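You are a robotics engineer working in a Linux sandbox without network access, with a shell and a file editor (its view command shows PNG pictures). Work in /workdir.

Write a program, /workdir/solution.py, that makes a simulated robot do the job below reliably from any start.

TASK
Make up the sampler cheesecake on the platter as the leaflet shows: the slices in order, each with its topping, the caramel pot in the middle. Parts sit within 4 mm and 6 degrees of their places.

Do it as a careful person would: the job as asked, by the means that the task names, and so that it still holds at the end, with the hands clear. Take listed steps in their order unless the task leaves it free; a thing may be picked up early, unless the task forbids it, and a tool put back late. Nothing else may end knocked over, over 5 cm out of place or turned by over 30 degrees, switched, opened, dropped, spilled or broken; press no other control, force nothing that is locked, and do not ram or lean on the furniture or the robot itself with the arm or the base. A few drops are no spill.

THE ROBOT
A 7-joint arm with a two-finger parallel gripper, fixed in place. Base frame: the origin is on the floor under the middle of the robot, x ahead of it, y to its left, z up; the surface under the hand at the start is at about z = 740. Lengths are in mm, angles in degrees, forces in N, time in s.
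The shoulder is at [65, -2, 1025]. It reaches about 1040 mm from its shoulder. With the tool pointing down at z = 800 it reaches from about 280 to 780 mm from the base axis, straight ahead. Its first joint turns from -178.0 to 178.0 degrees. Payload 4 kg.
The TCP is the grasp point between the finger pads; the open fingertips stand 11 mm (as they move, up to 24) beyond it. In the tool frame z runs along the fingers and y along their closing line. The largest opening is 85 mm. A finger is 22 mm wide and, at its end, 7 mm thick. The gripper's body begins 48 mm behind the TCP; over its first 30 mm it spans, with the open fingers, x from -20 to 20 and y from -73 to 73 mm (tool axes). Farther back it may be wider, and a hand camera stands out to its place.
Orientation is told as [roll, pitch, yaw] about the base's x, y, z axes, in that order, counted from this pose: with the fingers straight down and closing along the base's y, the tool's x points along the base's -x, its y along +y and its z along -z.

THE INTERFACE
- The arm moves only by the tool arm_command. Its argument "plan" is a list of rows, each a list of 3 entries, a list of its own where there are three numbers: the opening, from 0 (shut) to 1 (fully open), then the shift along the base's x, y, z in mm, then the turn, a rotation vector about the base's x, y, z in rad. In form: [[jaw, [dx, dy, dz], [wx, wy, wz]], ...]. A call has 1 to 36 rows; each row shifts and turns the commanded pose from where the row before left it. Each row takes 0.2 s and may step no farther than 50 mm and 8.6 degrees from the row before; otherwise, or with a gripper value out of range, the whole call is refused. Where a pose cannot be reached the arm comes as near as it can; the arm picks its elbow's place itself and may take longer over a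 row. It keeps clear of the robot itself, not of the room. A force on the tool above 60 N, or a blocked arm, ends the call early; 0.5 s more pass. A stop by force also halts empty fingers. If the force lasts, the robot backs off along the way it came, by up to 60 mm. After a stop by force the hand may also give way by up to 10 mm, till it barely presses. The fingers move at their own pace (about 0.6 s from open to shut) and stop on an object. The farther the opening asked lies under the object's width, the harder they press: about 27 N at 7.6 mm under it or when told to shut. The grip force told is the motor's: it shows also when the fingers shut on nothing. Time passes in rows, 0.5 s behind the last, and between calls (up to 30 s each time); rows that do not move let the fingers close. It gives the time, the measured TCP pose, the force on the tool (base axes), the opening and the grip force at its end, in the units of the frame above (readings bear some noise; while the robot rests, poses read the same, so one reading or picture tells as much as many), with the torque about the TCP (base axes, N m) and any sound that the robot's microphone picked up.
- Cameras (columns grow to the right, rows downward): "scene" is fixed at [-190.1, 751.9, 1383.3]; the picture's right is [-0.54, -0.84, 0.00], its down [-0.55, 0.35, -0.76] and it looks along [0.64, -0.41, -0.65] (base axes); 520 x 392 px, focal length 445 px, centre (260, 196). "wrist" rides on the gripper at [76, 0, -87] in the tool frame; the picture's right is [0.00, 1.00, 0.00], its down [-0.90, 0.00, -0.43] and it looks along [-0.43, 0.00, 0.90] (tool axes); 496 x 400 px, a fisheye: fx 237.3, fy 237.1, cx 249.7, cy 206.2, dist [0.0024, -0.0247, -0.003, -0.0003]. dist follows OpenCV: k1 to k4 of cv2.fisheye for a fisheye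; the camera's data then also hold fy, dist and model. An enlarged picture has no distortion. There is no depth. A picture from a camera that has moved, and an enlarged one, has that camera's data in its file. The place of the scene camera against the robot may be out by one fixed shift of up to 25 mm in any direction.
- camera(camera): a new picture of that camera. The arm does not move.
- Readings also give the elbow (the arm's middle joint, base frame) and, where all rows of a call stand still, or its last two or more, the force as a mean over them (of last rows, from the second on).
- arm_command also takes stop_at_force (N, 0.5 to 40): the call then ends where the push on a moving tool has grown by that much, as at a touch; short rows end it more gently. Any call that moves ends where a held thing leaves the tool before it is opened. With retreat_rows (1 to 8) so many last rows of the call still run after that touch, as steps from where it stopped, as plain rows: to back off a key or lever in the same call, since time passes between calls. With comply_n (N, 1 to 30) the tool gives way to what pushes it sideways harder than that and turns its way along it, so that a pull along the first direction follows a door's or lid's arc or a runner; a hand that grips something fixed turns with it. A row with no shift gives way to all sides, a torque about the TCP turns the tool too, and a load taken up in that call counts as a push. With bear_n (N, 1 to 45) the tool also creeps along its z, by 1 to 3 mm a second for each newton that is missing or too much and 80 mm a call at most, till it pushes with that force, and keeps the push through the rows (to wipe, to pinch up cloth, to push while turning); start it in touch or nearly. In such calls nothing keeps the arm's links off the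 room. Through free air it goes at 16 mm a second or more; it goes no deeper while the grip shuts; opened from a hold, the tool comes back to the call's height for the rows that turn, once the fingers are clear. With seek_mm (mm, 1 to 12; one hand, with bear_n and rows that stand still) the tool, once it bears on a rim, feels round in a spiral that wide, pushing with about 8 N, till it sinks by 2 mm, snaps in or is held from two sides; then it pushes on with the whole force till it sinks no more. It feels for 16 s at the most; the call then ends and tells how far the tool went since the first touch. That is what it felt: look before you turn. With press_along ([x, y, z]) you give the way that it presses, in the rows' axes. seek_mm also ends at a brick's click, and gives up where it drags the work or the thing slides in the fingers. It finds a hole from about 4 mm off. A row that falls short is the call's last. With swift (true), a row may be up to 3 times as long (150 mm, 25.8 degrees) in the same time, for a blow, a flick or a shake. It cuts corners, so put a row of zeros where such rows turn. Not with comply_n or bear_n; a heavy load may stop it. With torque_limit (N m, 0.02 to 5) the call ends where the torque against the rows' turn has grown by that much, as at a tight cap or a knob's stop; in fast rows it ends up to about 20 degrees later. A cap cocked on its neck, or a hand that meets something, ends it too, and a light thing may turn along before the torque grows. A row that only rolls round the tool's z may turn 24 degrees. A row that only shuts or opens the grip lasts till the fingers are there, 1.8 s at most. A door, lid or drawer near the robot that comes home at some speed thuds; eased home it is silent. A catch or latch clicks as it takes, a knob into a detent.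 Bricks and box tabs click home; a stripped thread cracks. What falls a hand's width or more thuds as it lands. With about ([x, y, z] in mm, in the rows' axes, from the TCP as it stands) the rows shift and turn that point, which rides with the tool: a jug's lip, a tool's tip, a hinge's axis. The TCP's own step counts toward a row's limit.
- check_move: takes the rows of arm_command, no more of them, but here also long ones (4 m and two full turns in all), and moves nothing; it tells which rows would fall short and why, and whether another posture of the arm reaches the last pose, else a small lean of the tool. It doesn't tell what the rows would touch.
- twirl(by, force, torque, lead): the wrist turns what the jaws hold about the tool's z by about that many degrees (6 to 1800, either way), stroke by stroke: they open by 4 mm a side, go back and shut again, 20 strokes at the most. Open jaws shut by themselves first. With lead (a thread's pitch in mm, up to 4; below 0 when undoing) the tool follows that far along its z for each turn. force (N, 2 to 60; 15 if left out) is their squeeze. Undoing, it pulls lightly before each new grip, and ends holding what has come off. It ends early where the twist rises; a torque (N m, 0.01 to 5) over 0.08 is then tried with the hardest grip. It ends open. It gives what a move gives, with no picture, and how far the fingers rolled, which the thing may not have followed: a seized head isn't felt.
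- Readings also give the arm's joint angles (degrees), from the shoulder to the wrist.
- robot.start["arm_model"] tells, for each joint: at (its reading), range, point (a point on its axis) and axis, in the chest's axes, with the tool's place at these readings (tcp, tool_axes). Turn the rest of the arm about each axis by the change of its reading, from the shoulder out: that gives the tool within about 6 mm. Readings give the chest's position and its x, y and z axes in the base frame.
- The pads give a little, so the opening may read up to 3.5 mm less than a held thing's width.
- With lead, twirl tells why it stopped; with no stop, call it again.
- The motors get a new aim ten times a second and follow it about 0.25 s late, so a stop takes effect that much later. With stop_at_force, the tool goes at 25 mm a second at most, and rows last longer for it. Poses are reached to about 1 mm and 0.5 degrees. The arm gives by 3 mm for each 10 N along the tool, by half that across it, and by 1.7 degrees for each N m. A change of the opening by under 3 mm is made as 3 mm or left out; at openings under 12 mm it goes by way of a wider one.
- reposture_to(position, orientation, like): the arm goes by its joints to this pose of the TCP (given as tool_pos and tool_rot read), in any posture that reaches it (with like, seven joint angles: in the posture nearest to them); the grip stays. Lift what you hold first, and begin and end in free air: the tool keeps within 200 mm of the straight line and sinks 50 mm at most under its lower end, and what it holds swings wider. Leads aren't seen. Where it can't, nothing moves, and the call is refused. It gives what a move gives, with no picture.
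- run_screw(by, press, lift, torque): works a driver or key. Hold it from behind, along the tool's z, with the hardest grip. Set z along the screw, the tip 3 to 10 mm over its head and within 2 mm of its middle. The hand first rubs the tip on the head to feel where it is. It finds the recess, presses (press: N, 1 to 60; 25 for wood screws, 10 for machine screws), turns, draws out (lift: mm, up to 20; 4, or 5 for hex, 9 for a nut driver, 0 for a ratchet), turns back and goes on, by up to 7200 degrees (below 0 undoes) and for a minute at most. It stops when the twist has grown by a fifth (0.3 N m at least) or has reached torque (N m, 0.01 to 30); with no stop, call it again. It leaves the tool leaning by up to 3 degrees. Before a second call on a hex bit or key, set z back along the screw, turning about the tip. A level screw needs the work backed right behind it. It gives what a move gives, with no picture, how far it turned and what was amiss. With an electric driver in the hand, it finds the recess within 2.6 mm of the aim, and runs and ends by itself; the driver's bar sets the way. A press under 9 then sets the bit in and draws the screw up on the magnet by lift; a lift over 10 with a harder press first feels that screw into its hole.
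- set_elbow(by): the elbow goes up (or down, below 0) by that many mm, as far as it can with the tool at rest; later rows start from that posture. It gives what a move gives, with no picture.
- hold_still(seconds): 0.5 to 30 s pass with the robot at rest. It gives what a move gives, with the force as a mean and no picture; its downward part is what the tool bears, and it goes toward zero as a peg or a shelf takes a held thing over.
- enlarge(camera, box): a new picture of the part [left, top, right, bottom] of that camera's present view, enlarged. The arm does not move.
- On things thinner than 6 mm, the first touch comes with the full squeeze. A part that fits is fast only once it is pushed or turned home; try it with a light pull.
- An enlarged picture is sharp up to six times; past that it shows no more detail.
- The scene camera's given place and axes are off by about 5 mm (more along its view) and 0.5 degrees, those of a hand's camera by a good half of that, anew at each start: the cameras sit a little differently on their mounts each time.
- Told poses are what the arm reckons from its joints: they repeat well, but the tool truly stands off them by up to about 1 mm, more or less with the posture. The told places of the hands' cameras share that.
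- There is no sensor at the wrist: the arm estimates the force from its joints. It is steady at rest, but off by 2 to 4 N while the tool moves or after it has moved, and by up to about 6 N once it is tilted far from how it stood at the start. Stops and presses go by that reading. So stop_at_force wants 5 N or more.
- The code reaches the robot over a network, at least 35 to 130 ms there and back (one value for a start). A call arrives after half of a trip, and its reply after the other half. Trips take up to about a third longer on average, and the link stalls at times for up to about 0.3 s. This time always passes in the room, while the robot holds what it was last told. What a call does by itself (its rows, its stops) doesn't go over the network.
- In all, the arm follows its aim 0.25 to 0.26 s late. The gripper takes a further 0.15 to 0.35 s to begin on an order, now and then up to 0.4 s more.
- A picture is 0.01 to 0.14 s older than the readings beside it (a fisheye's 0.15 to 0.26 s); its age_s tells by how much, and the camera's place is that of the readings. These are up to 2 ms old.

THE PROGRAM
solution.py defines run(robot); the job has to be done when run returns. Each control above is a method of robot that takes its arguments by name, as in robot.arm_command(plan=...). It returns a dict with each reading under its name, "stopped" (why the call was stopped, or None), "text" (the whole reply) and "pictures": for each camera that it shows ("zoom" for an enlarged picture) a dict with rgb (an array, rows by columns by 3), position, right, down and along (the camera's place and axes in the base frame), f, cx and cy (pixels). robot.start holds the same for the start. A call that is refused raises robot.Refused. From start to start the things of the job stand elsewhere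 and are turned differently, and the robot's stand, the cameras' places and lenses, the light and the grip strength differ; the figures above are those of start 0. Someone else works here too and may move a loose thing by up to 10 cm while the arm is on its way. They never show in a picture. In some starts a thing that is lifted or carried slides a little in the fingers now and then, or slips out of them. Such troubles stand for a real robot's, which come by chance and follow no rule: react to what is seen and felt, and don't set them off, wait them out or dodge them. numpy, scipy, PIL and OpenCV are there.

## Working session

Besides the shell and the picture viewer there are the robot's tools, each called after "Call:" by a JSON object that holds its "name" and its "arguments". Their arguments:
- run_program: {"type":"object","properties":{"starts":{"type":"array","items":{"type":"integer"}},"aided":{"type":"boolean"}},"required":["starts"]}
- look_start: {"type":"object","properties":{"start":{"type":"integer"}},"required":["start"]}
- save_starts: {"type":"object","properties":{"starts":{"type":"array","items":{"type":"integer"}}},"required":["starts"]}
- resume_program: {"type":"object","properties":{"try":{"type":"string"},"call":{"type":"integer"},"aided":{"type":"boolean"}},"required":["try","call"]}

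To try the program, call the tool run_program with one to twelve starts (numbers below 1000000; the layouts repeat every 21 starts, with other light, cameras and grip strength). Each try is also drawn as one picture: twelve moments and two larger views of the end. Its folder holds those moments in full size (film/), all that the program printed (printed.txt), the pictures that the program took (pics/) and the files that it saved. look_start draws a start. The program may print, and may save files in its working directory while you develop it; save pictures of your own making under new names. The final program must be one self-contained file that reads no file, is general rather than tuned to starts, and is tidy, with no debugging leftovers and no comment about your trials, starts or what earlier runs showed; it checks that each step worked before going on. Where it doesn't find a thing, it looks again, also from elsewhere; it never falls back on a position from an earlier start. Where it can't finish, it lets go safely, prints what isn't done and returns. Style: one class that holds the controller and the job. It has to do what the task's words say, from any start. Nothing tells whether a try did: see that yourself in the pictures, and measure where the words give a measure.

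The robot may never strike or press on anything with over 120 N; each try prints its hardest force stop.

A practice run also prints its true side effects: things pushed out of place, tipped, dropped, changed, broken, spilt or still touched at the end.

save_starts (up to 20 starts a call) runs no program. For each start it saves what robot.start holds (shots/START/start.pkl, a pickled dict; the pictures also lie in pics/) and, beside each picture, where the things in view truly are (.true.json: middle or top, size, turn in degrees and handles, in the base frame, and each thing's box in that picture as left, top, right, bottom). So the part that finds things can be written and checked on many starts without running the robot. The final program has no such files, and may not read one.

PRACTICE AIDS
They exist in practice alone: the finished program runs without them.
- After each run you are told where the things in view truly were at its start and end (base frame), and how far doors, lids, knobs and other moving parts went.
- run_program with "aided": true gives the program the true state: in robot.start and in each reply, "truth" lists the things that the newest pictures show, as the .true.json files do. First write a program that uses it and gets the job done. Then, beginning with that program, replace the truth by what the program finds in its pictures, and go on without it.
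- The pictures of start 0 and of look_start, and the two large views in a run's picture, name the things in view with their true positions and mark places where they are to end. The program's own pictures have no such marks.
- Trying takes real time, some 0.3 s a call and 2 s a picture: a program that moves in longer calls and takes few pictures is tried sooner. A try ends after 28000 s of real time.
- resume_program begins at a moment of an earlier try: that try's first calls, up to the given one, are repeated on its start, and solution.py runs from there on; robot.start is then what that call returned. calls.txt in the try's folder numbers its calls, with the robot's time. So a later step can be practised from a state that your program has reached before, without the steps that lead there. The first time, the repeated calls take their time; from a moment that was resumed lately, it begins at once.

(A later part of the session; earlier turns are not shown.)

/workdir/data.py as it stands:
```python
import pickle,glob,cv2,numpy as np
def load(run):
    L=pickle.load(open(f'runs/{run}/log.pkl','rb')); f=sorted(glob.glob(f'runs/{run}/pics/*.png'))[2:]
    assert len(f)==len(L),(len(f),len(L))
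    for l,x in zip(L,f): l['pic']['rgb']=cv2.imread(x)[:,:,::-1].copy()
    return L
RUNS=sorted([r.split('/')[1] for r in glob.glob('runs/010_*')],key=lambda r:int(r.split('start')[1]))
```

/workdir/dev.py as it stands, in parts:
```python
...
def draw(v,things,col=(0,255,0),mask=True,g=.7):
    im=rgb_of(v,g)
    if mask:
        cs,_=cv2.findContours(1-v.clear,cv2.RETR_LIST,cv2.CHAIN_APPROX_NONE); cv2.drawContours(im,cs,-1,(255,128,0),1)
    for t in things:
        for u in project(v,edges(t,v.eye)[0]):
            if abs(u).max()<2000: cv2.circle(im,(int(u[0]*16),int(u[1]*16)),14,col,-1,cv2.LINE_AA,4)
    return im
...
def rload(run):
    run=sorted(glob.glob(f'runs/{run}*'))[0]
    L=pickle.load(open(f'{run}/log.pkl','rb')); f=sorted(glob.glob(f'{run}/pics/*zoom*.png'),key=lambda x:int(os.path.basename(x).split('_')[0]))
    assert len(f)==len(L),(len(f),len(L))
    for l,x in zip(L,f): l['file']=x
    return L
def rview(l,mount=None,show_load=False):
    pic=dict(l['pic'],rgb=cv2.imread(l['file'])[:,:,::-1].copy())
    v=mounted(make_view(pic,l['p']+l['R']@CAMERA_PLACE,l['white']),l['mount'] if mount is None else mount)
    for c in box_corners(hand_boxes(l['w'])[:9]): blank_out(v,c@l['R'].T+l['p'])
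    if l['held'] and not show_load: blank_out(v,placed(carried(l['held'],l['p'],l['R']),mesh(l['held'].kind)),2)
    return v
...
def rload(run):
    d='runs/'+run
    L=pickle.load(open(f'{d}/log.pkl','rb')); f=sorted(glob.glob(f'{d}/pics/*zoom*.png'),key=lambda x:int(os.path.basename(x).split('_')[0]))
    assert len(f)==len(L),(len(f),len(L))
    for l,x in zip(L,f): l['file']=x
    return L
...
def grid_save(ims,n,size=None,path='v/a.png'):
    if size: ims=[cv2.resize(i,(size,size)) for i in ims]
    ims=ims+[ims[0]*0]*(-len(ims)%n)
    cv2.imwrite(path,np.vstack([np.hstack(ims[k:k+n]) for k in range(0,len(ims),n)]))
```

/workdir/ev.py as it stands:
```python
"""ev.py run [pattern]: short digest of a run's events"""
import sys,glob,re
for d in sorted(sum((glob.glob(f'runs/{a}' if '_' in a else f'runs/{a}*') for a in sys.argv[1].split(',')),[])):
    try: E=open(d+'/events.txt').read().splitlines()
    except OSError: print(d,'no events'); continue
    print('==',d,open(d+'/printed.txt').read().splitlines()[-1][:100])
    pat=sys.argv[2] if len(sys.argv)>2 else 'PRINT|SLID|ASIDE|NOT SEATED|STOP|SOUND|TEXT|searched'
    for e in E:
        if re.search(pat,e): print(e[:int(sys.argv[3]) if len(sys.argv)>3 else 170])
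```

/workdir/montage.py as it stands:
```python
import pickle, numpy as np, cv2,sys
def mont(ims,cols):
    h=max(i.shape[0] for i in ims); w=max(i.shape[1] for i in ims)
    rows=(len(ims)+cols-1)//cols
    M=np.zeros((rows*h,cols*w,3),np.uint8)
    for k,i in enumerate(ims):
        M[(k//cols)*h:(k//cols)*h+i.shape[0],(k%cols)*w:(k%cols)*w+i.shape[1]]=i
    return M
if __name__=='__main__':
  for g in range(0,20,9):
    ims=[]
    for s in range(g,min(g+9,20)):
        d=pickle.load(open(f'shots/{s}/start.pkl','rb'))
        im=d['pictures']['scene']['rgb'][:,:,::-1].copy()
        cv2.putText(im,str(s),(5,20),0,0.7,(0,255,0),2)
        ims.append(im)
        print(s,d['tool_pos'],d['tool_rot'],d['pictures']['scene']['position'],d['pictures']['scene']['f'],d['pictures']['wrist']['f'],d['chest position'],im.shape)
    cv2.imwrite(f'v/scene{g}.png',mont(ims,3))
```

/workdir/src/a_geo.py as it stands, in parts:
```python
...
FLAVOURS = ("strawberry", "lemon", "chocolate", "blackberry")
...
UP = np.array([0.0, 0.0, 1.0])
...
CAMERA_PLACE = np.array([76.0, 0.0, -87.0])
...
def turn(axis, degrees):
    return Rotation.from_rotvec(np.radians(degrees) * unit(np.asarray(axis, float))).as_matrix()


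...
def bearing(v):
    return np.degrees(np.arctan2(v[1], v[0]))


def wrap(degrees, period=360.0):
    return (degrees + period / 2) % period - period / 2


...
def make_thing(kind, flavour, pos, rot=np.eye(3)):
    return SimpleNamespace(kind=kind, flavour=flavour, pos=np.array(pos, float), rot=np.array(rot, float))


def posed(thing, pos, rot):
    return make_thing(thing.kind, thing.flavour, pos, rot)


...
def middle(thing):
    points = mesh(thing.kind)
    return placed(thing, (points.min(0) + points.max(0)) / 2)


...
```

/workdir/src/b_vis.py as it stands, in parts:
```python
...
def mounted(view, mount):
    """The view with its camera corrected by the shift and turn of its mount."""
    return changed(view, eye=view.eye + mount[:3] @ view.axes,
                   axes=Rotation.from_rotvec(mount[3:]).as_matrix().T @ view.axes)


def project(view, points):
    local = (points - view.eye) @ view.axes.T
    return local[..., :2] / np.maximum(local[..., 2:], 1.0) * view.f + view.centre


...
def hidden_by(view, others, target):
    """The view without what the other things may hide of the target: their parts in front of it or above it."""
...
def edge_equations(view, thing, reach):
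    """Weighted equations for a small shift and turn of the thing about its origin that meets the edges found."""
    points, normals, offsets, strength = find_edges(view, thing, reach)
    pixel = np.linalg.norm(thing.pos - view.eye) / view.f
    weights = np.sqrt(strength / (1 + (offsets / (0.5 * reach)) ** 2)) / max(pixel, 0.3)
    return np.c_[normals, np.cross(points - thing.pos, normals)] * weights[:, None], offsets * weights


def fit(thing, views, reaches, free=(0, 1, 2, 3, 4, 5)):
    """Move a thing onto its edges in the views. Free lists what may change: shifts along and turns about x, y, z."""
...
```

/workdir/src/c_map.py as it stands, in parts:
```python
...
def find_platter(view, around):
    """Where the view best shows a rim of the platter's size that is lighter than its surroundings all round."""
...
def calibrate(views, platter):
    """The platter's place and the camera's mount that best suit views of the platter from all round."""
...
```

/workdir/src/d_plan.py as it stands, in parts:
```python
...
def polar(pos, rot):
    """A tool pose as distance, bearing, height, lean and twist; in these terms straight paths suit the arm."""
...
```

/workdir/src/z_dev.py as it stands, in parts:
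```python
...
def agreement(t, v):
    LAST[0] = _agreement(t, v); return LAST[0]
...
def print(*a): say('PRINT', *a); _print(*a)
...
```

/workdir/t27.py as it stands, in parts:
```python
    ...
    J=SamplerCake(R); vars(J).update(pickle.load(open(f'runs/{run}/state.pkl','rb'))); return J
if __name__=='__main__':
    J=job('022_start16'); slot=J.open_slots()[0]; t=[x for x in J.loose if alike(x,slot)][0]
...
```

```bash
cd /workdir && python3 ev.py 023_start37 . 170 | head -150
```

```text
== runs/023_start37 seated 0 pictures 377 real 1753s cpu 563s
[25 p7 t42] calibrated [462.4 320.4 740. ] [2.3 0.2 1.9] [ 0.1 -0.4  0.7] d=[-0.6 -1.6  0.5] tilt 0/0 dyaw -1.0
[49 p19 t88] inspect strawberry slice [264.8 560.3 750.4] None 0.31 
[55 p22 t104] inspect lemon slice [387.  524.3 748.9] tilt 0 z 750.0 0.39 d=[ 0.  -2.6 -0.3] tilt 0/0 dyaw -0.6
[61 p25 t118] inspect lemon slice [145.  408.4 752.2] tilt 0 z 750.0 0.41 d=[-0.2 -1.5 -0.3] tilt 0/0 dyaw -0.5
[67 p28 t136] inspect strawberry slice [353.  414.8 749.6] None 0.33 
[73 p31 t155] inspect chocolate slice [336.7 638.7 749.6] None 0.45 
[79 p34 t169] inspect blackberry slice [168.3 548.2 743.3] None 0.30 
[87 p37 t185] inspect caramel pot [706.  106.8 747.9] tilt 0 z 750.0 0.31 no truth
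[93 p40 t200] inspect blackberry slice [222.  475.7 751.8] None 0.32 
[99 p43 t212] inspect chocolate slice [194.2 332.9 752.9] None 0.32 
[105 p46 t234] inspect strawberry slice [675.2  12.4 763.5] None 0.22 
[111 p49 t256] inspect blackberry slice [639.5 504.2 769.8] None 0.36 
[117 p52 t276] inspect chocolate slice [618.9 516.1 775.1] None 0.26 
[123 p55 t290] inspect truffle [453.1 101.  749.2] tilt 0 z 750.0 0.77 d=[ 0.8 -0.6 -0.4] tilt 0/0 
[129 p58 t300] inspect meringue [607.3 159.2 749.3] tilt 0 z 750.0 0.30 d=[-1.  -1.2  0. ] tilt 0/0 
[137 p61 t311] inspect truffle [648.5 276.6 749.9] tilt 0 z 750.0 0.25 d=[-0.7 -2.3 -0.4] tilt 0/0 
[145 p64 t321] inspect blackberry [536.8 -10.7 739.3] tilt 54 z 737.7 0.42 d=[ 0.3 -0.2 -0.2] tilt 54/0 
[151 p67 t332] inspect strawberry [710.5 196.6 749.4] tilt 0 z 750.0 0.28 d=[-1.2 -3.3  0.5] tilt 0/0 
[161 p70 t344] inspect strawberry [684.4  28.  739.1] tilt 108 z 740.0 0.33 d=[-1.3 -0.6 -0.4] tilt 108/105 
[167 p73 t354] inspect meringue [462.5 156.2 741.1] tilt 94 z 740.0 0.82 d=[ 0.9 -2.9  0.2] tilt 94/90 
[177 p76 t367] inspect blackberry [677.8 -19.3 739. ] tilt 0 z 740.0 0.29 d=[139.8  -7.3   0.5] tilt 0/0 
[177 p76 t367] survey 11 right -45.5 wall 481
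[177 p76 t367] PRINT Looking again, as no strawberry slice is to be seen.
[186 p80 t382] platter [462.5 320.8 740. ] d=[-0.5 -1.2  0.5] tilt 0/0 dyaw -1.0
[212 p92 t428] inspect strawberry slice [263.9 561.  749.9] None 0.31 
[218 p95 t440] inspect strawberry slice [352.  412.9 750.4] None 0.34 
[224 p98 t455] inspect chocolate slice [335.9 635.8 749.6] None 0.40 
[230 p101 t467] inspect blackberry slice [222.1 475.2 752.2] None 0.31 
[238 p104 t483] inspect chocolate slice [193.9 334.3 753.3] None 0.32 
[244 p107 t497] inspect blackberry slice [167.5 547.9 742.6] None 0.33 
[250 p110 t517] inspect strawberry slice [649.3  41.  765.3] None 0.22 
[256 p113 t536] inspect chocolate slice [620.3 517.1 770.3] None 0.39 
[262 p116 t559] inspect truffle [453.8 101.7 750. ] tilt 97 z 750.0 0.75 d=[-1.  -0.2 -0.5] tilt 97/0 
[268 p119 t569] inspect strawberry [683.6  29.1 739. ] tilt 107 z 740.0 0.34 d=[-1.8 -1.4 -0.5] tilt 107/105 
[268 p119 t569] survey 11 right -45.2 wall 482
[268 p119 t569] PRINT Looking again, as no strawberry slice is to be seen.
[277 p123 t584] platter [462.2 320.7 740. ] d=[-0.8 -1.3  0.5] tilt 0/0 dyaw -1.0
[305 p135 t630] inspect strawberry slice [264.  561.2 751.9] tilt 179 z 743.6 0.33 d=[-1.  -1.9 -6.4] tilt 179/0 dyaw -0.4
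[311 p138 t645] inspect chocolate slice [335.3 638.6 749.3] tilt 0 z 750.0 0.65 d=[-0.6 -1.7 -0.4] tilt 0/0 dyaw 0.4
[317 p141 t662] inspect strawberry slice [352.9 415.5 749.9] tilt 0 z 750.0 0.47 d=[ 0.  -1.2 -0.3] tilt 0/0 dyaw -0.9
[323 p144 t676] inspect blackberry slice [168.1 548.6 743.6] None 0.38 
[329 p147 t689] inspect blackberry slice [224.  477.1 753. ] None 0.29 
[337 p150 t703] inspect chocolate slice [194.7 334.8 753.4] None 0.30 
[343 p153 t725] inspect chocolate slice [611.6 496.3 781.7] None 0.43 
[349 p156 t741] inspect blackberry slice [629.  481.3 784.3] None 0.50 
[349 p156 t741] survey 14 right -45.4 wall 482
[349 p156 t741] hold strawberry slice slant 180 pos [-0.   0.  -6.9] polar [595.3 133.4] lean 1
[351 p157 t757]    confirm strawberry slice [1.6 1. ] -0.1 a=0.81 d=[ 0.6 -0.9 -6.4] tilt 179/0 dyaw -0.6
[353 p158 t761]    confirm strawberry slice [0.4 0.2] 0.1 a=0.68 d=[ 1.  -0.7 -6.4] tilt 179/0 dyaw -0.5
[356 p158 t765]    grip 50.0 ['48.8:50.1/1.6']
[357 p158 t767]    goal ASIDE [246.6 460.7 792. ] tilt 179 polar [497.  168.5] lean 1
[359 p159 t769]    in hand  a=0.63 50.1 1.4 d=[ 1.1 -0.5 -5.9] tilt 179/0 dyaw -0.7
[360 p159 t772] STOP stopped in row 3: the force on the tool changed by as much as was asked; the commanded pose now lies on the row's line, as far along as the tool got 
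[360 p159 t772] PRINT Looking again, as the arm stopped: stopped in row 3: the force on the tool changed by as much as was asked; the commanded pose now lies on the row's
[369 p163 t786] platter [462.6 321.  740. ] d=[-0.4 -1.   0.5] tilt 0/0 dyaw -1.0
[395 p175 t835] inspect blackberry slice [223.6 476.1 751.6] tilt 0 z 750.0 0.30 d=[-0.3 -2.7 -0.4] tilt 0/0 dyaw -1.8
[403 p178 t851] inspect chocolate slice [195.1 334.4 753.2] None 0.30 
[409 p181 t866] inspect blackberry slice [168.3 547.  744.6] None 0.43 
[415 p184 t884] inspect chocolate slice [619.4 516.7 772.8] None 0.37 
[421 p187 t906] inspect blackberry slice [524.8 -10.8 782.6] None 0.16 
[427 p190 t921] inspect chocolate slice [441.7 100.4 772.2] None 0.19 
[433 p193 t939] inspect blackberry slice [639.  503.1 771. ] None 0.41 
[439 p196 t954] inspect blackberry [535.8 -11.5 738.9] tilt 0 z 740.0 0.31 d=[-2.1 -0.6  0.5] tilt 0/0 
[445 p199 t965] inspect meringue [602.7 157.4 749. ] tilt 0 z 750.0 0.31 d=[-0.8 -1.   0. ] tilt 0/0 
[451 p202 t974] inspect strawberry [683.6  28.5 739.3] tilt 108 z 740.0 0.33 d=[-1.8 -1.5 -0.4] tilt 108/105 
[451 p202 t974] survey 14 right -45.4 wall 482
[451 p202 t974]    goal ASIDE [203. 643. 782.] tilt 179 polar [658.6 159. ] lean 1
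[453 p203 t982]    in hand SLID a=0.29 49.1 6.8 d=[ 1.1  1.8 -9.8] tilt 153/2 dyaw -0.4
[453 p203 t982]    goal ASIDE [203. 643. 782.] tilt 179 polar [652.9 158.6] lean 26
[455 p204 t984]    in hand SLID a=0.42 49.1 6.6 d=[  1.4   0.1 -13.6] tilt 160/26 dyaw -0.7
[455 p204 t984]    goal ASIDE [203.  642.8 782. ] tilt 179 polar [655.3 128.3] lean 45
[457 p205 t988]    in hand SLID a=0.47 49.1 6.8 d=[ 4.7  1.8 -8.9] tilt 177/45 dyaw -0.4
[457 p205 t988]    goal ASIDE [203.  642.8 782. ] tilt 179 polar [655.7 128.3] lean 47
[459 p206 t990]    in hand SLID a=0.49 49.1 6.5 d=[ 5.9  1.7 -8.1] tilt 178/47 dyaw -0.4
[474 p209 t1013] inspect strawberry slice [203.  642.8 782. ] tilt 0 z 740.0 0.26 d=[ 1.5 -2.8 -0.4] tilt 0/0 dyaw -0.1
[474 p209 t1013] hold strawberry slice slant 0 pos [ 0.   0.  34.1] polar [659.2 149.6] lean 0
[476 p210 t1019]    confirm strawberry slice [-0.3  1.7] -0.7 a=0.68 d=[ 1.2 -1.1 -0.4] tilt 0/0 dyaw -0.8
[478 p211 t1023]    confirm strawberry slice [0.3 0.8] 0.3 a=0.69 d=[ 1.4 -0.3 -0.4] tilt 0/0 dyaw -0.5
[480 p211 t1026]    grip 50.0 ['48.8:49.7/2.9']
[481 p211 t1028]    goal seat polar [523.  191.4] lean 0
[483 p212 t1032]    in hand  a=0.64 49.7 2.7 d=[ 0.6 -0.8 -0.1] tilt 0/0 dyaw -0.3
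[484 p213 t1032]    confirm platter [ 1.3 -0.7] 0.0 a=0.76 d=[ 0.9 -1.7  0.5] tilt 0/0 dyaw -1.0
[489 p214 t1040]    SEATED strawberry slice a=0.65 d=[ 0.6 -1.8 -0.4] tilt 0/0 dyaw -0.9 [0.7 0.  0. ] -0.9
[489 p214 t1040] hold strawberry slice slant 0 pos [ 0.  -0.  34.1] polar [510.4 226.1] lean 0
[491 p215 t1044]    confirm strawberry slice [ 0.5 -0.1] -0.1 a=0.68 d=[ 0.6 -1.3 -0.3] tilt 0/0 dyaw -1.0
[493 p216 t1047]    confirm strawberry slice [0.5 0.5] -0.2 a=0.60 d=[ 1.  -0.8 -0.3] tilt 0/0 dyaw -1.2
[494 p216 t1049]    grip 50.0 ['48.8:49.7/3.2']
[495 p216 t1051]    goal seat polar [512.7 179.6] lean 0
[497 p217 t1054]    in hand  a=0.61 49.7 3.7 d=[ 0.1 -0.6  0.5] tilt 0/0 dyaw -0.9
[498 p218 t1054]    confirm platter [-1.4 -0.9] 0.0 a=0.78 d=[-0.5 -2.6  0.5] tilt 0/0 dyaw -1.0
[503 p219 t1061]    SEATED strawberry slice a=0.67 d=[ 0.5 -0.9 -0.4] tilt 0/0 dyaw -1.0 [-0.  -0.2  0. ] 0.0
[503 p219 t1061] hold lemon slice slant 0 pos [ 0.   0.  34.1] polar [414.3 257.3] lean 0
[507 p220 t1070]    confirm lemon slice [0.1 1.2] 0.1 a=0.75 d=[-0.1 -0.3 -0.3] tilt 0/0 dyaw -0.4
[509 p221 t1073]    confirm lemon slice [0.1 0.3] -0.0 a=0.73 d=[-0.  -0.  -0.3] tilt 0/0 dyaw -0.5
[512 p221 t1078]    grip 50.0 ['48.8:49.7/1.5', '48.5:49.7/2.9']
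[513 p221 t1079]    goal seat polar [557.4 234.3] lean 0
[515 p222 t1084]    in hand  a=0.63 49.7 2.9 d=[-0.6  0.3 -0.1] tilt 0/0 dyaw -0.4
[516 p223 t1084]    confirm platter [0.5 2.9] 0.0 a=0.67 d=[0.  0.3 0.5] tilt 0/0 dyaw -1.0
[522 p224 t1092]    SEATED lemon slice a=0.65 d=[-0.  -0.3 -0.4] tilt 0/0 dyaw -1.0 [ 1.  -0.6  0. ] 0.0
[522 p224 t1092] hold lemon slice slant 0 pos [ 0.  -0.  34.1] polar [617.5 100.3] lean 0
[526 p225 t1101]    confirm lemon slice [0.1 1.8] -0.0 a=0.76 d=[ 0.1 -0.7 -0.3] tilt 0/0 dyaw -0.6
[528 p226 t1105]    confirm lemon slice [ 0.1 -0. ] 0.1 a=0.71 d=[ 0.3 -0.8 -0.3] tilt 0/0 dyaw -0.6
[529 p226 t1106]    grip 50.0 ['48.8:50.1/1.5']
[530 p226 t1108]    goal seat polar [475.1 226.2] lean 0
[532 p227 t1113]    in hand SLID a=0.65 50.1 1.5 d=[-0.2 -1.1 -2.2] tilt 1/0 dyaw -1.3
[532 p227 t1113]    goal seat polar [475.6 226.1] lean 0
[534 p228 t1115]    in hand  a=0.65 50.1 2.2 d=[-0.  -0.8 -2. ] tilt 0/0 dyaw -0.8
[535 p229 t1115]    confirm platter [ 0.4 -2.4] 0.0 a=0.80 d=[ 0.4 -2.1  0.5] tilt 0/0 dyaw -1.0
[542 p230 t1125]    SEATED lemon slice a=0.78 d=[ 0.1 -0.6 -0.4] tilt 0/0 dyaw -0.7 [-0.7 -0.6  0. ] 0.3
[542 p230 t1125] hold chocolate slice slant 0 pos [ 0.   0.  34.1] polar [695.8 231.4] lean 0
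[544 p231 t1130]    confirm chocolate slice [-0.2  0.8] -0.4 a=0.71 d=[-0.8 -0.9 -0.4] tilt 0/0 dyaw -0.0
[546 p232 t1133]    confirm chocolate slice [0.1 0.5] 0.1 a=0.72 d=[-0.7 -0.4 -0.4] tilt 0/0 dyaw 0.1
[547 p232 t1135]    grip 50.0 ['48.8:49.7/3.1']
[548 p232 t1137]    goal seat polar [569.6 275.2] lean 0
[550 p233 t1140]    in hand  a=0.67 49.7 2.0 d=[-0.9 -1.1 -0.2] tilt 0/0 dyaw -0.4
[551 p234 t1140]    confirm platter [-1.6  1.8] 0.0 a=0.73 d=[-1.2 -0.4  0.5] tilt 0/0 dyaw -1.0
[556 p235 t1148]    SEATED chocolate slice a=0.68 d=[-0.8  0.  -0.4] tilt 0/0 dyaw -0.6 [-0.   0.3  0. ] -0.6
[556 p235 t1148] PRINT Looking again, as no chocolate slice is to be seen.
[565 p239 t1163] platter [462.3 320.9 740. ] d=[-0.7 -1.1  0.5] tilt 0/0 dyaw -1.0
[571 p242 t1172] inspect strawberry slice [500.8 280.1 752. ] tilt 175 z 745.8 0.48 d=[ 1.  -1.9 -5.7] tilt 175/0 dyaw 0.2
[571 p242 t1172]    NOT SEATED
[577 p245 t1184] inspect strawberry slice [422.9 360.  752. ] None 0.24 
[577 p245 t1184]    NOT SEATED
[583 p248 t1196] inspect lemon slice [517.9 319.5 752. ] tilt 180 z 746.2 0.50 d=[-1.2 -0.9 -6. ] tilt 180/0 dyaw -0.9
[583 p248 t1196]    NOT SEATED
[589 p251 t1208] inspect lemon slice [407.6 321.9 752. ] None 0.35 
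[589 p251 t1208]    NOT SEATED
[595 p254 t1220] inspect chocolate slice [501.4 359.  752. ] None 0.32 
[595 p254 t1220]    NOT SEATED
[619 p266 t1262] inspect lemon slice [405.6 319.2 749.9] None 0.35 
[625 p269 t1278] inspect strawberry slice [424.8 361.9 751.2] None 0.34 
[631 p272 t1292] inspect blackberry slice [168.  549.  741.5] None 0.29 
[637 p275 t1311] inspect chocolate slice [501.  355.3 749.7] None 0.36 
[643 p278 t1324] inspect chocolate slice [195.2 335.6 751.8] None 0.26 
[651 p281 t1349] inspect strawberry slice [661.8  16.4 739.9] None 0.19 
[657 p284 t1376] inspect chocolate slice [620.9 516.1 773.1] None 0.24 
[663 p287 t1392] inspect blackberry slice [636.4 499.7 745. ] None 0.48 
[663 p287 t1392] survey 12 right -45.4 wall 481
[663 p287 t1392] hold strawberry slice slant 174 pos [ 2.4  0.  -6.8] polar [522.7 192. ] lean 6
[665 p288 t1402]    confirm strawberry slice [ 0.9 -0.2] -0.3 a=0.64 d=[ 1.9 -2.1 -5.7] tilt 175/0 dyaw -0.1
[667 p289 t1405]    confirm strawberry slice [1.  1.4] -0.9 a=0.60 d=[ 2.9 -0.7 -5.7] tilt 175/0 dyaw -1.0
[671 p289 t1410]    grip 50.0 ['48.8:50.8/8.4', '49.3:50.8/5.4']
[672 p289 t1412]    goal ASIDE [ 88.4 537.1 782.4] tilt 175 polar [536.3 202.6] lean 6
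[674 p290 t1417]    in hand SLID a=0.59 49.7 2.0 d=[ 1.8 -1.5 -8.7] tilt 173/4 dyaw -0.9
[674 p290 t1417]    goal ASIDE [ 88.4 537.1 782.4] tilt 175 polar [537.2 202.7] lean 9
[676 p291 t1418]    in hand  a=0.63 49.7 1.9 d=[ 1.1 -0.9 -8.3] tilt 175/5 dyaw -0.6
[690 p294 t1440] inspect strawberry slice [ 88.4 537.1 782.4] None 0.25 
[690 p294 t1440] PRINT Looking again, as the strawberry slice isn't where it was left.
[699 p298 t1456] platter [462.3 320.9 740. ] d=[-0.7 -1.1  0.5] tilt 0/0 dyaw -1.0
```

```bash
cd /workdir && cat > t30.py <<'E'
from dev import *
L=rload('023_start37')
for l in L[:7]:
    T=[t for t in l['truth'] if 'platter' in t['name']]
    print(l['tag'],l['p'],T and (T[0]['centre'],T[0].get('yaw')), l['pic'].get('age_s'), l['pic']['position'], (l['p']+l['R']@CAMERA_PLACE))
ims=[]
P=L[8]['platter']
for l in L[:7]:
    v=rview(l,L[8]['mount']); ims.append(draw(v,[P])); print(agreement(P,[v]))
grid_save(ims,4,450)
E
python3 t30.py; cat mounts.pkl | head -c 0; python3 ev.py 023 calibrated
```

```text
take_stock/calibrate_camera/sight_platter [ 393.4  258.1 1039.4] ([463.0, 322.0, 748.0], -45.0) 0.24 [ 420.2  278.2 1150.9] [ 419.34  278.   1150.2 ]
take_stock/calibrate_camera [454.1 314.1 968.7] ([463.0, 322.0, 748.0], -45.0) 0.211 [ 487.3  339.8 1077. ] [ 486.55  339.62 1076.59]
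take_stock/calibrate_camera [478.5 298.5 876.9] ([463.0, 322.0, 748.0], -45.0) 0.24 [526.5 238.9 964.7] [525.8  239.21 964.03]
take_stock/calibrate_camera [451.1 294.5 877.7] ([463.0, 322.0, 748.0], -45.0) 0.239 [424.4 223.6 965.6] [424.06 223.96 965.1 ]
take_stock/calibrate_camera [482.5 337.1 877.8] ([463.0, 322.0, 748.0], -45.0) 0.24 [543.3 384.9 965.2] [542.28 384.53 964.53]
take_stock/calibrate_camera [444.4 341.4 878.2] ([463.0, 322.0, 748.0], -45.0) 0.21 [397.1 401.5 965.4] [396.81 401.04 964.93]
take_stock/calibrate_camera [433.8 316.  878.3] ([463.0, 322.0, 748.0], -45.0) 0.221 [359.4 304.9 965.9] [358.8  304.66 965.43]
0.7240359701022259
0.7753399142335043
0.6788992879212697
0.6150165800976484
0.6835349087809891
0.718612330670634
0.5262557571931568
== runs/023_start10 seated 17 pictures 213 real 991s cpu 109s
[19 p7 t39] calibrated [546.4 306.7 740. ] [ 0.6 -0.2  2.9] [ 0.1  0.1 -0. ] d=[ 0.4 -0.3  0.5] tilt 0/0 dyaw 0.0
== runs/023_start11 seated 17 pictures 198 real 854s cpu 87s
[19 p7 t39] calibrated [528.  412.4 740. ] [-1.8 -3.9 -1.4] [-0.4 -0.1  0.1] d=[-1.   0.4  0.5] tilt 0/0 dyaw -0.5
== runs/023_start12 seated 17 pictures 218 real 1024s cpu 108s
[21 p7 t41] calibrated [555.2 407.7 740. ] [1.8 0.2 5.1] [ 0.   0.1 -0.2] d=[ 0.2 -0.3  0.5] tilt 0/0 dyaw 0.5
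== runs/023_start22 seated 13 pictures 300 real 1785s cpu 570s
[21 p7 t39] calibrated [508.8 363.7 740. ] [1.9 1.5 2.1] [ 0.1  0.  -0.2] d=[-0.2 -0.3  0.5] tilt 0/0 dyaw 0.0
== runs/023_start24 seated 13 pictures 264 real 1152s cpu 124s
[21 p7 t41] calibrated [ 570.8 -105.5  740. ] [-0.1 -2.7 -3.1] [-0.5 -0.1  0.2] d=[ 0.8 -0.5  0.5] tilt 0/0 dyaw 0.0
== runs/023_start34 seated 17 pictures 279 real 1140s cpu 132s
[21 p7 t38] calibrated [500.4 424.5 740. ] [ 1.7 -1.2  3.2] [ 0.3 -0.1  0. ] d=[-0.6  0.5  0.5] tilt 0/0 dyaw -0.5
== runs/023_start37 seated 0 pictures 377 real 1753s cpu 563s
[25 p7 t42] calibrated [462.4 320.4 740. ] [2.3 0.2 1.9] [ 0.1 -0.4  0.7] d=[-0.6 -1.6  0.5] tilt 0/0 dyaw -1.0
== runs/023_start7 seated 17 pictures 188 real 847s cpu 91s
[23 p7 t42] calibrated [477.1 335.  740. ] [ 1.  -2.  -0.9] [-0.1 -0.4 -0.2] d=[ 1.1 -0.   0.5] tilt 0/0 dyaw 0.0
```

View /workdir/v/a.png

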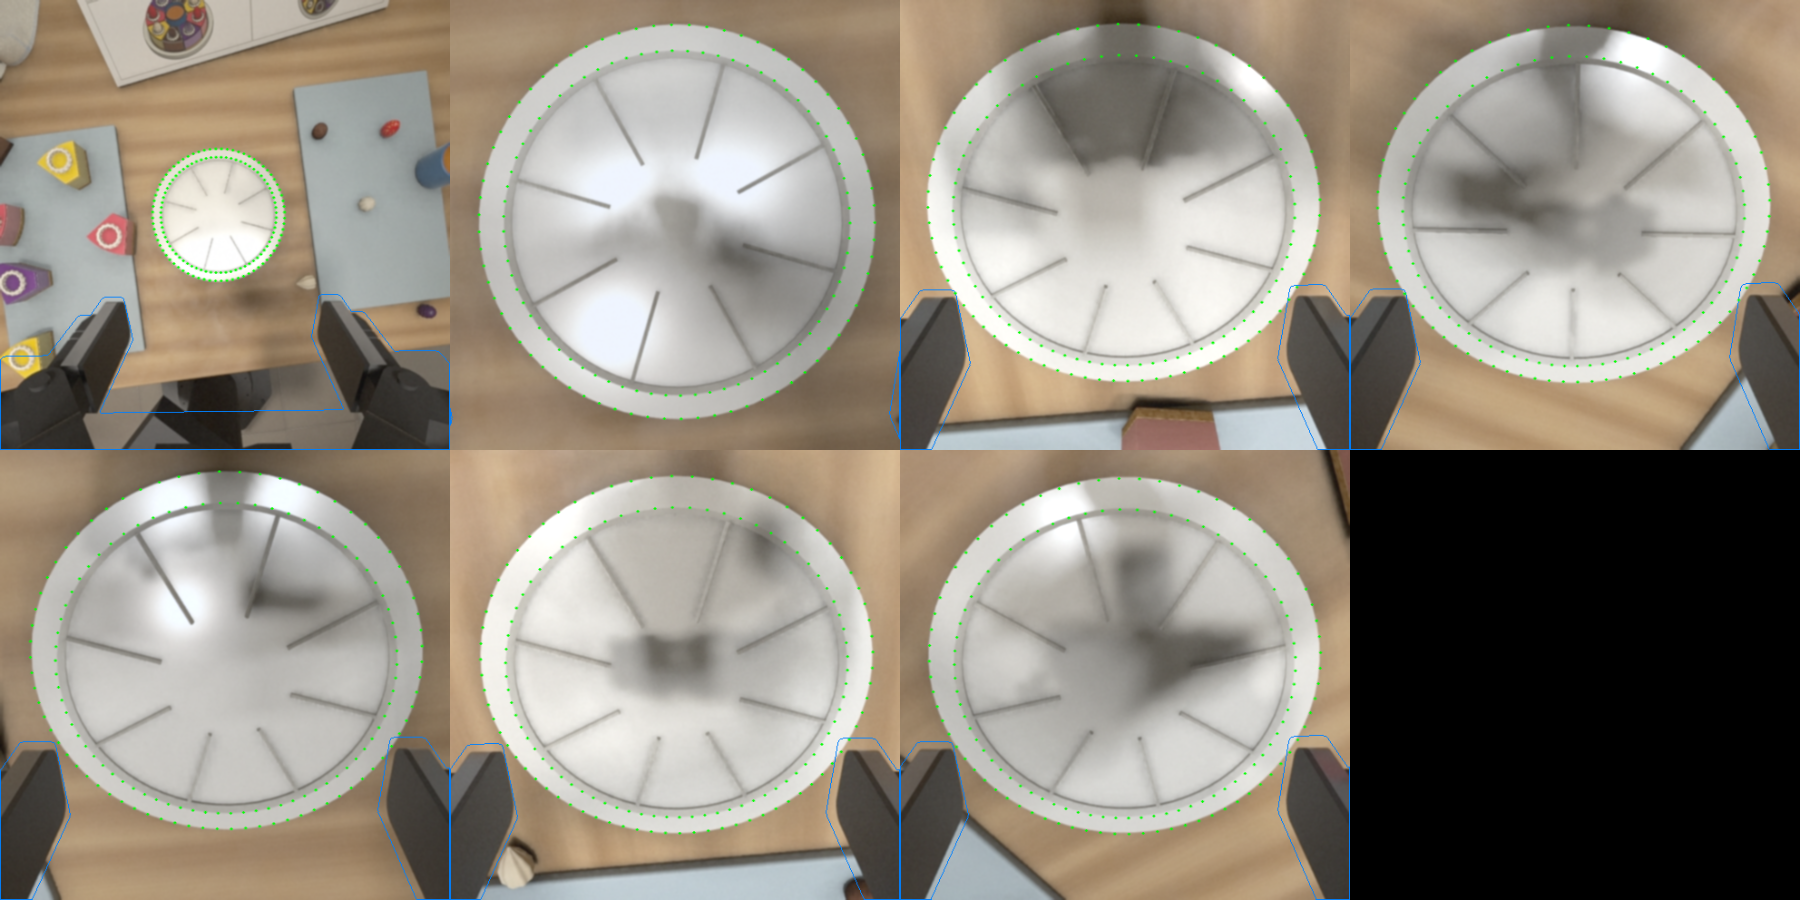

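```bash
cd /workdir && cat > t31.py <<'E'
from dev import *
import sys
def true_things(l):
    out=[]
    for t in l['truth']:
        if 'slice' in t['name'] and t.get('tilt',0)==0:
            fl=[f for f in FLAVOURS if f in t['name']]
            th=make_thing('slice',fl[0] if fl else None,[0,0,0],turn(UP,t['yaw']))
            th.pos=np.array(t['centre'])-middle(th); out.append(th)
    return out
run=sys.argv[1]
L=rload(run)
print(L[20]['truth'][:3])
M=L[8]['mount']
rows=[]
ims=[]
for k in range(16,int(sys.argv[2])):
    l=L[k]
    if 'inspect' not in l['tag']: continue
    v=rview(l)
    T=true_things(l)
    t=min(T,key=lambda t:np.linalg.norm(project(v,middle(t))-np.array(v.log.shape[1::-1])/2))
    f=fit(t,[v],(4,3,2,1.5,1),(0,1,5))
    print(k,l['p'],polar(l['p'],l['R'])[3:]*[57,57,57,1],'d',(f.pos-t.pos)[:2],'cam',v.axes@(f.pos-t.pos),'%.1f'%wrap(bearing(f.rot[:,0])-bearing(t.rot[:,0])),'%.2f'%agreement(f,[v]), l['pic']['position']-(l['p']+l['R']@CAMERA_PLACE), l['pic']['age_s'])
    ims.append(draw(v,[t]))
grid_save(ims[:12],6,300)
E
python3 t31.py 023_start37 34
```

```text
[{'name': 'ribbed platter', 'centre': [463.0, 322.0, 748.0], 'size': [192.0, 192.0, 17.0], 'yaw': -45.0, 'tilt': 0, 'foot_top_z': [740.0, 757.0]}, {'name': 'strawberry cheesecake slice', 'centre': [353.0, 419.0, 771.0], 'size': [50.0, 58.0, 41.0], 'yaw': -168.0, 'tilt': 0, 'foot_top_z': [750.0, 791.0]}, {'name': 'lemon cheesecake slice', 'centre': [145.0, 407.0, 771.0], 'size': [50.0, 58.0, 41.0], 'yaw': 66.0, 'tilt': 0, 'foot_top_z': [750.0, 791.0]}]
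16 [216.  609.9 915.2] [ -0.05  12.14   0.   179.76] d [-1.49 -1.2 ] cam [-1.12  1.23  0.95] -0.4 0.73 [0.99 0.39 0.63] 0.21
17 [119.9 480.3 885.8] [ -0.28 -12.04   0.   180.08] d [ 1.25 -3.33] cam [1.7  3.04 0.72] -0.7 0.74 [0.62 0.59 0.3 ] 0.219
18 [323.5 406.7 885.1] [  0.25 -12.24   0.   180.26] d [ 3.41 -0.28] cam [ 3.   -1.61 -0.4 ] -0.6 0.73 [0.64 0.07 0.51] 0.22
19 [286.6 562.6 915. ] [  0.08  12.04   0.   179.64] d [-0.21 -2.27] cam [0.71 1.72 1.32] -0.5 0.80 [1.08 0.47 0.66] 0.235
20 [228.  475.4 884.4] [ -0.25 -11.94   0.   180.23] d [ 0.82 -3.35] cam [1.93 2.78 0.66] -0.1 0.73 [0.83 0.43 0.8 ] 0.216
21 [452.5 397.2 896.4] [  0.     0.2    0.   179.86] d [ 2.64 -0.08] cam [ 1.9  -1.66 -0.8 ] -0.9 0.79 [1.03 0.16 0.37] 0.217
22 [154.4 453.8 918.5] [  0.15  11.84   0.   179.74] d [-0.27 -0.99] cam [-0.04  0.82  0.62] -0.7 0.76 [0.56 0.24 0.44] 0.222
23 [ 19.  308.2 886.4] [ -0.15 -11.94   0.   180.2 ] d [ 1.18 -3.04] cam [0.81 3.08 0.73] -0.4 0.72 [0.54 0.31 0.9 ] 0.234
24 [219.6 265.6 887.8] [  0.28 -11.94   0.   179.93] d [2.39 0.02] cam [ 2.01 -1.24 -0.32] -1.1 0.77 [0.95 0.27 0.6 ] 0.234
25 [379.8 454.3 915.3] [ -0.05  11.64   0.   180.24] d [-0.62 -0.93] cam [0.05 0.89 0.68] -1.0 0.70 [1.03 0.39 0.42] 0.208
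26 [194.2 376.  884.7] [ -0.13 -11.64   0.   179.83] d [ 0.56 -3.9 ] cam [1.91 3.35 0.81] -1.0 0.68 [0.81 0.33 0.7 ] 0.231
27 [368.8 253.  884.9] [  0.22 -11.94   0.   180.09] d [ 3.32 -1.63] cam [ 3.34 -1.54 -0.39] -0.8 0.75 [1.24 0.43 0.4 ] 0.222
28 [232.3 677.5 898.1] [  0.1    0.     0.   180.07] d [-1.06 -2.34] cam [-0.41  2.29  1.09] -0.2 0.69 [1.11 0.16 0.6 ] 0.227
29 [267.1 480.2 874.5] [ -0.09 -24.97   0.   180.01] d [ 2.43 -2.75] cam [ 3.34  1.51 -0.01] 1.4 0.36 [0.91 0.63 0.98] 0.234
30 [433.7 590.7 898.4] [  0.2   -0.     0.   179.92] d [-0.13  0.15] cam [-0.19 -0.05 -0.02] -0.3 0.73 [0.72 0.29 0.4 ] 0.229
31 [177.  594.6 908.8] [ -0.31  11.94   0.   180.06] d [ 0.22 -1.11] cam [0.44 0.82 0.63] -0.4 0.68 [0.65 0.41 0.6 ] 0.222
32 [ 38.  446.4 878. ] [ -0.16 -11.84   0.   180.16] d [ 2.45 -2.74] cam [2.36 2.75 0.66] -1.1 0.66 [0.66 0.47 0.6 ] 0.225
33 [249.6 405.5 877.7] [  0.11 -11.84   0.   180.07] d [3.84 0.36] cam [ 3.3  -1.94 -0.49] -1.2 0.72 [0.62 0.32 0.7 ] 0.216
```

```bash
cd /workdir && cat > t32.py <<'E'
from dev import *
import sys
def true_things(l):
    out=[]
    for t in l['truth']:
        if 'slice' in t['name'] and t.get('tilt',0)==0:
            fl=[f for f in FLAVOURS if f in t['name']]
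            th=make_thing('slice',fl[0] if fl else None,[0,0,0],turn(UP,t['yaw']))
            th.pos=np.array(t['centre'])-middle(th)-[0,0,0.35]; out.append(th)
    return out
def groups(L,upto):
    G=[]
    ks=[k for k in range(16,upto) if 'adopt/inspect' in L[k]['tag']]
    for i in range(0,len(ks)-2,3):
        V=[rview(L[k],np.zeros(6)) for k in ks[i:i+3]]
        T=true_things(L[ks[i]])
        if not T: continue
        d=lambda t:np.linalg.norm(project(V[0],middle(t))-np.array(V[0].log.shape[1::-1])/2)
        t=min(T,key=d)
        if d(t)<40: G.append((t,[hidden_by(v,[o for o in T if o is not t],t) for v in V]))
    return G
def bundle(G,mount):
    prior=np.diag([1/3**2]*3+[1/.006**2]*3)
    G=[[t,V] for t,V in G]
    for reach in (4,3,2,1.5,1,1):
        H=prior.copy(); b=-prior@mount; parts=[]
        for t,V in G:
            free=[0,1,5] if t.kind=='slice' else [0,1]
            R=[];O=[]
            for v in V:
                v=mounted(v,mount); e,o=edge_equations(v,t,reach); s=e[:,:3]; tu=e[:,3:]+np.cross(t.pos-v.eye,s)
                R.append(np.c_[e[:,free],-s@v.axes.T,-tu@v.axes.T]);O.append(o)
            R=np.vstack(R);O=np.concatenate(O);n=len(free)
            A=R[:,:n];B=R[:,n:];iA=np.linalg.inv(A.T@A+1e-3*np.eye(n))
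            H+=B.T@B-B.T@A@iA@A.T@B; b+=B.T@O-B.T@A@iA@A.T@O; parts.append((iA,A,B,O,free))
        dm=np.linalg.solve(H,b); mount=mount+dm
        for g,(iA,A,B,O,free) in zip(G,parts):
            st=np.zeros(6); st[free]=iA@A.T@(O-B@dm); t=g[0]
            g[0]=posed(t,t.pos+st[:3],Rotation.from_rotvec(st[3:]).as_matrix()@t.rot)
    return mount,G
def show(nm,m,G):
    F=[fit(t,[mounted(v,m) for v in V],(3,2,1.5,1),(0,1,5)) for t,V in G]
    print(nm,m[:3],np.degrees(m[3:]),'agree',np.array([agreement(f,[mounted(v,m) for v in V]) for f,(t,V) in zip(F,G)]),'err',np.mean([f.pos-t.pos for f,(t,V) in zip(F,G)],0)[:2],'%.2f'%np.mean([wrap(bearing(f.rot[:,0])-bearing(t.rot[:,0])) for f,(t,V) in zip(F,G)]))
if __name__=='__main__':
  for run in sys.argv[1:]:
    L=rload(run); M=L[8]['mount']; G=groups(L,45); print(run)
    show('old',M,G)
    m,_=bundle(G,M); show('bundle',m,G)
    P=L[8]['platter']; V=[rview(l,np.zeros(6)) for l in L[:7]]
    m,_=bundle(G+[(P,V)],M); show('both',m,G)
    ks=[k for k,l in enumerate(L) if 'locate_platter/look_round' in l['tag'] and not l['seated']][:3]
    if ks:
        p,m=calibrate(V+[rview(L[k],np.zeros(6)) for k in ks],P); show('round',m,G)
E
python3 t32.py 023_start37 023_start22 023_start24 023_start7 023_start10 023_start11 023_start12 023_start34 | cut -c1-200
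```

```text
023_start37
old [2.3  0.24 1.89] [ 0.1  -0.4   0.74] agree [0.44 0.42 0.38 0.39 0.37 0.39] err [-0.17 -1.17] -0.51
bundle [-3.29  1.31  1.5 ] [ 0.58  0.1  -0.64] agree [0.45 0.39 0.69 0.65 0.71 0.4 ] err [-2.74  1.04] -0.36
both [2.46 1.07 1.91] [ 0.29 -0.41 -0.43] agree [0.57 0.73 0.66 0.63 0.7  0.56] err [-0.44 -0.94] 0.43
round [2.17 0.66 1.93] [ 0.19 -0.34  0.07] agree [0.42 0.67 0.49 0.51 0.53 0.54] err [-0.04 -1.14] 0.13
023_start22
old [1.91 1.5  2.15] [ 0.13  0.01 -0.16] agree [0.76 0.71 0.71] err [-0.34 -0.24] -0.31
bundle [ 1.22 -0.24  0.62] [ 0.08  0.2  -0.19] agree [0.8  0.73 0.72] err [0.47 1.65] -0.14
both [1.48 1.4  2.1 ] [ 0.11  0.1  -0.24] agree [0.79 0.73 0.72] err [-0.44 -0.16] -0.13
023_start24
old [-0.08 -2.68 -3.06] [-0.51 -0.05  0.22] agree [0.66 0.65 0.63 0.67 0.65 0.67] err [ 0.3  -0.34] -0.32
bundle [-1.87 -3.04 -4.75] [-0.45  0.16 -0.01] agree [0.72 0.72 0.76 0.77 0.74 0.7 ] err [1.06 0.97] 0.09
both [-0.59 -1.68 -3.57] [-0.32  0.05  0.06] agree [0.71 0.71 0.75 0.77 0.74 0.68] err [ 0.23 -0.16] -0.00
023_start7
old [ 1.05 -2.02 -0.89] [-0.09 -0.43 -0.23] agree [0.62 0.67 0.59 0.64] err [0.38 0.7 ] -0.68
bundle [-0.41 -0.5  -0.59] [ 0.1  -0.2  -0.48] agree [0.71 0.78 0.71 0.73] err [-0.54  0.43] -0.09
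both [ 0.48 -1.25 -1.06] [ 0.06 -0.3  -0.47] agree [0.7  0.78 0.72 0.72] err [0.14 0.82] -0.16
023_start10
old [ 0.64 -0.23  2.92] [ 0.13  0.07 -0.02] agree [0.69 0.72 0.75 0.71 0.67] err [ 0.31 -0.16] -0.11
bundle [ 0.66 -1.42  1.65] [ 0.06  0.11 -0.14] agree [0.73 0.77 0.76 0.73 0.71] err [1.01 0.9 ] 0.03
both [0.46 0.05 2.71] [ 0.19  0.12 -0.15] agree [0.73 0.77 0.77 0.73 0.7 ] err [ 0.19 -0.07] 0.07
023_start11
old [-1.84 -3.9  -1.35] [-0.37 -0.1   0.09] agree [0.75 0.71 0.73] err [-0.58 -0.21] 0.25
bundle [-0.95 -6.68 -3.69] [-0.35 -0.17  0.23] agree [0.78 0.74 0.72] err [1.44 2.82] 0.13
both [-1.94 -3.88 -1.38] [-0.37 -0.08  0.19] agree [0.76 0.74 0.73] err [-0.48 -0.23] 0.13
023_start12
old [1.81 0.19 5.08] [ 0.01  0.08 -0.23] agree [0.69 0.73 0.76 0.69 0.64] err [-0.19 -0.26] 0.29
bundle [ 4.3  -1.34  3.75] [ 0.   -0.19  0.  ] agree [0.75 0.79 0.78 0.74 0.7 ] err [2.06 0.72] -0.08
both [2.25 0.37 4.98] [ 0.05 -0.02 -0.08] agree [0.74 0.76 0.77 0.73 0.7 ] err [-0.   -0.36] 0.04
023_start34
old [ 1.65 -1.2   3.18] [ 0.27 -0.13  0.02] agree [0.73 0.75 0.69] err [-0.54  0.02] -0.07
bundle [ 1.05 -3.9   1.05] [0.34 0.12 0.05] agree [0.74 0.78 0.72] err [1.26 3.15] 0.06
both [ 0.91 -1.23  3.19] [ 0.27  0.03 -0.03] agree [0.74 0.77 0.71] err [-0.65  0.08] 0.03
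round [ 1.6  -1.34  3.24] [ 0.24 -0.11 -0.06] agree [0.74 0.76 0.7 ] err [-0.62  0.06] 0.02
```

```bash
cd /workdir && cat > t33.py <<'E'
from t32 import *
def calib2(views, platter, sig=0.6):
    seen=[fit(find_platter(v,platter.pos),[v],(3,2,1.5,1,1),(0,1,2)).pos for v in views]
    rows=np.vstack([np.c_[np.eye(3)[:,:2],-v.axes.T,-np.cross(v.axes,s-v.eye).T] for v,s in zip(views,seen)])/sig
    off=np.concatenate([s-platter.pos for s in seen])/sig
    prior=np.diag([0.01]*2+[1/3**2]*3+[1/.006**2]*3)
    x=np.linalg.solve(rows.T@rows+prior,rows.T@off)
    print('   res',((off-rows@x)*sig).reshape(-1,3).round(1).tolist())
    return posed(platter,platter.pos+[*x[:2],0],platter.rot),x[2:]
for run in sys.argv[1:]:
    L=rload(run); M=L[8]['mount']; G=groups(L,45); print(run)
    P=L[8]['platter']; V=[rview(l,np.zeros(6)) for l in L[:7]]
    p,m=calib2(V,P); show('pos',m,G); print(p.pos, [t['centre'] for t in L[0]['truth'] if 'platter' in t['name']])
    ks=[k for k,l in enumerate(L) if 'locate_platter/look_round' in l['tag'] and not l['seated']][:3]
    if ks:
        p,m=calib2(V+[rview(L[k],np.zeros(6)) for k in ks],P); show('pos round',m,G); print(p.pos)
E
python3 t33.py 023_start37 023_start22 023_start24 023_start7 023_start34 | cut -c1-260
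```

```text
023_start37
   res [[-0.4, -0.1, 0.2], [0.5, -0.2, -0.0], [0.3, 0.3, 0.3], [-0.0, 0.6, 0.2], [0.2, -0.2, -0.1], [-0.1, -0.0, -0.2], [-0.5, -0.4, -0.4]]
pos [0.85 0.36 1.93] [ 0.14 -0.07  0.08] agree [0.43 0.69 0.5  0.52 0.56 0.58] err [-0.05 -1.03] -0.11
[462.41 320.23 740.  ] [[463.0, 322.0, 748.0]]
   res [[-0.3, -0.1, 0.3], [0.6, -0.3, -0.1], [0.2, 0.4, 0.3], [-0.1, 0.6, 0.2], [-0.0, -0.2, -0.1], [-0.3, -0.2, -0.2], [-0.5, -0.5, -0.4], [-0.1, 1.1, 0.7], [0.5, -0.3, -0.4], [0.1, -0.4, -0.4]]
pos round [0.17 1.   1.97] [ 0.28  0.08 -0.19] agree [0.51 0.74 0.6  0.58 0.68 0.61] err [-0.3  -0.99] 0.25
[462.55 320.3  740.  ]
023_start22
   res [[-0.2, -0.3, 0.5], [-0.1, 0.0, 0.0], [0.2, 0.2, 0.1], [0.0, 0.2, -0.1], [0.2, -0.1, 0.0], [-0.1, 0.2, -0.2], [-0.1, -0.2, -0.4]]
pos [1.83 0.97 2.3 ] [ 0.03  0.01 -0.08] agree [0.72 0.68 0.68] err [-0.28 -0.19] -0.45
[508.74 363.65 740.  ] [[509.0, 364.0, 748.0]]
023_start24
   res [[-0.3, 0.1, 0.8], [0.6, -0.2, 0.0], [-0.1, 0.1, 0.1], [0.2, 0.2, 0.2], [-0.3, 0.0, -0.5], [-0.1, -0.2, -0.2], [-0.1, -0.0, -0.3]]
pos [-0.14 -1.29 -3.26] [-0.23 -0.03  0.  ] agree [0.71 0.7  0.74 0.76 0.73 0.67] err [ 0.13 -0.21] 0.03
[ 570.78 -105.54  740.  ] [[570.0, -105.0, 748.0]]
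023_start7
   res [[-0.0, -0.4, 1.1], [-0.0, 0.1, -0.0], [0.1, 0.2, -0.3], [0.1, 0.2, 0.1], [-0.1, -0.2, -0.1], [-0.2, 0.2, -0.4], [0.0, -0.1, -0.3]]
pos [ 0.34 -2.19 -0.78] [-0.13 -0.31 -0.16] agree [0.6  0.63 0.56 0.6 ] err [0.22 0.7 ] -0.76
[477.15 334.9  740.  ] [[476.0, 335.0, 748.0]]
023_start34
   res [[-0.3, -0.4, 1.3], [-0.2, -0.1, 0.4], [0.1, -0.1, -3.4], [0.1, 0.3, -0.3], [0.1, 0.2, 0.7], [-0.1, 0.1, 0.7], [0.2, 0.1, 0.6]]
pos [ 0.97 -1.19  2.72] [ 0.2   0.   -0.04] agree [0.73 0.76 0.68] err [-0.78 -0.1 ] 0.02
[500.37 424.28 740.  ] [[501.0, 424.0, 748.0]]
   res [[-0.1, -0.8, 1.3], [-0.4, -0.2, 0.4], [-0.1, 0.2, -3.3], [0.2, 0.5, -0.2], [-0.2, 0.3, 0.8], [-0.2, -0.1, 0.8], [0.3, 0.1, 0.7], [0.6, 0.6, -2.4], [-0.4, -0.6, 1.1], [0.3, 0.0, 0.4]]
pos round [ 0.25 -0.9   2.73] [0.22 0.14 0.21] agree [0.64 0.65 0.62] err [-0.74 -0.35] -0.18
[500.51 424.2  740.  ]
```

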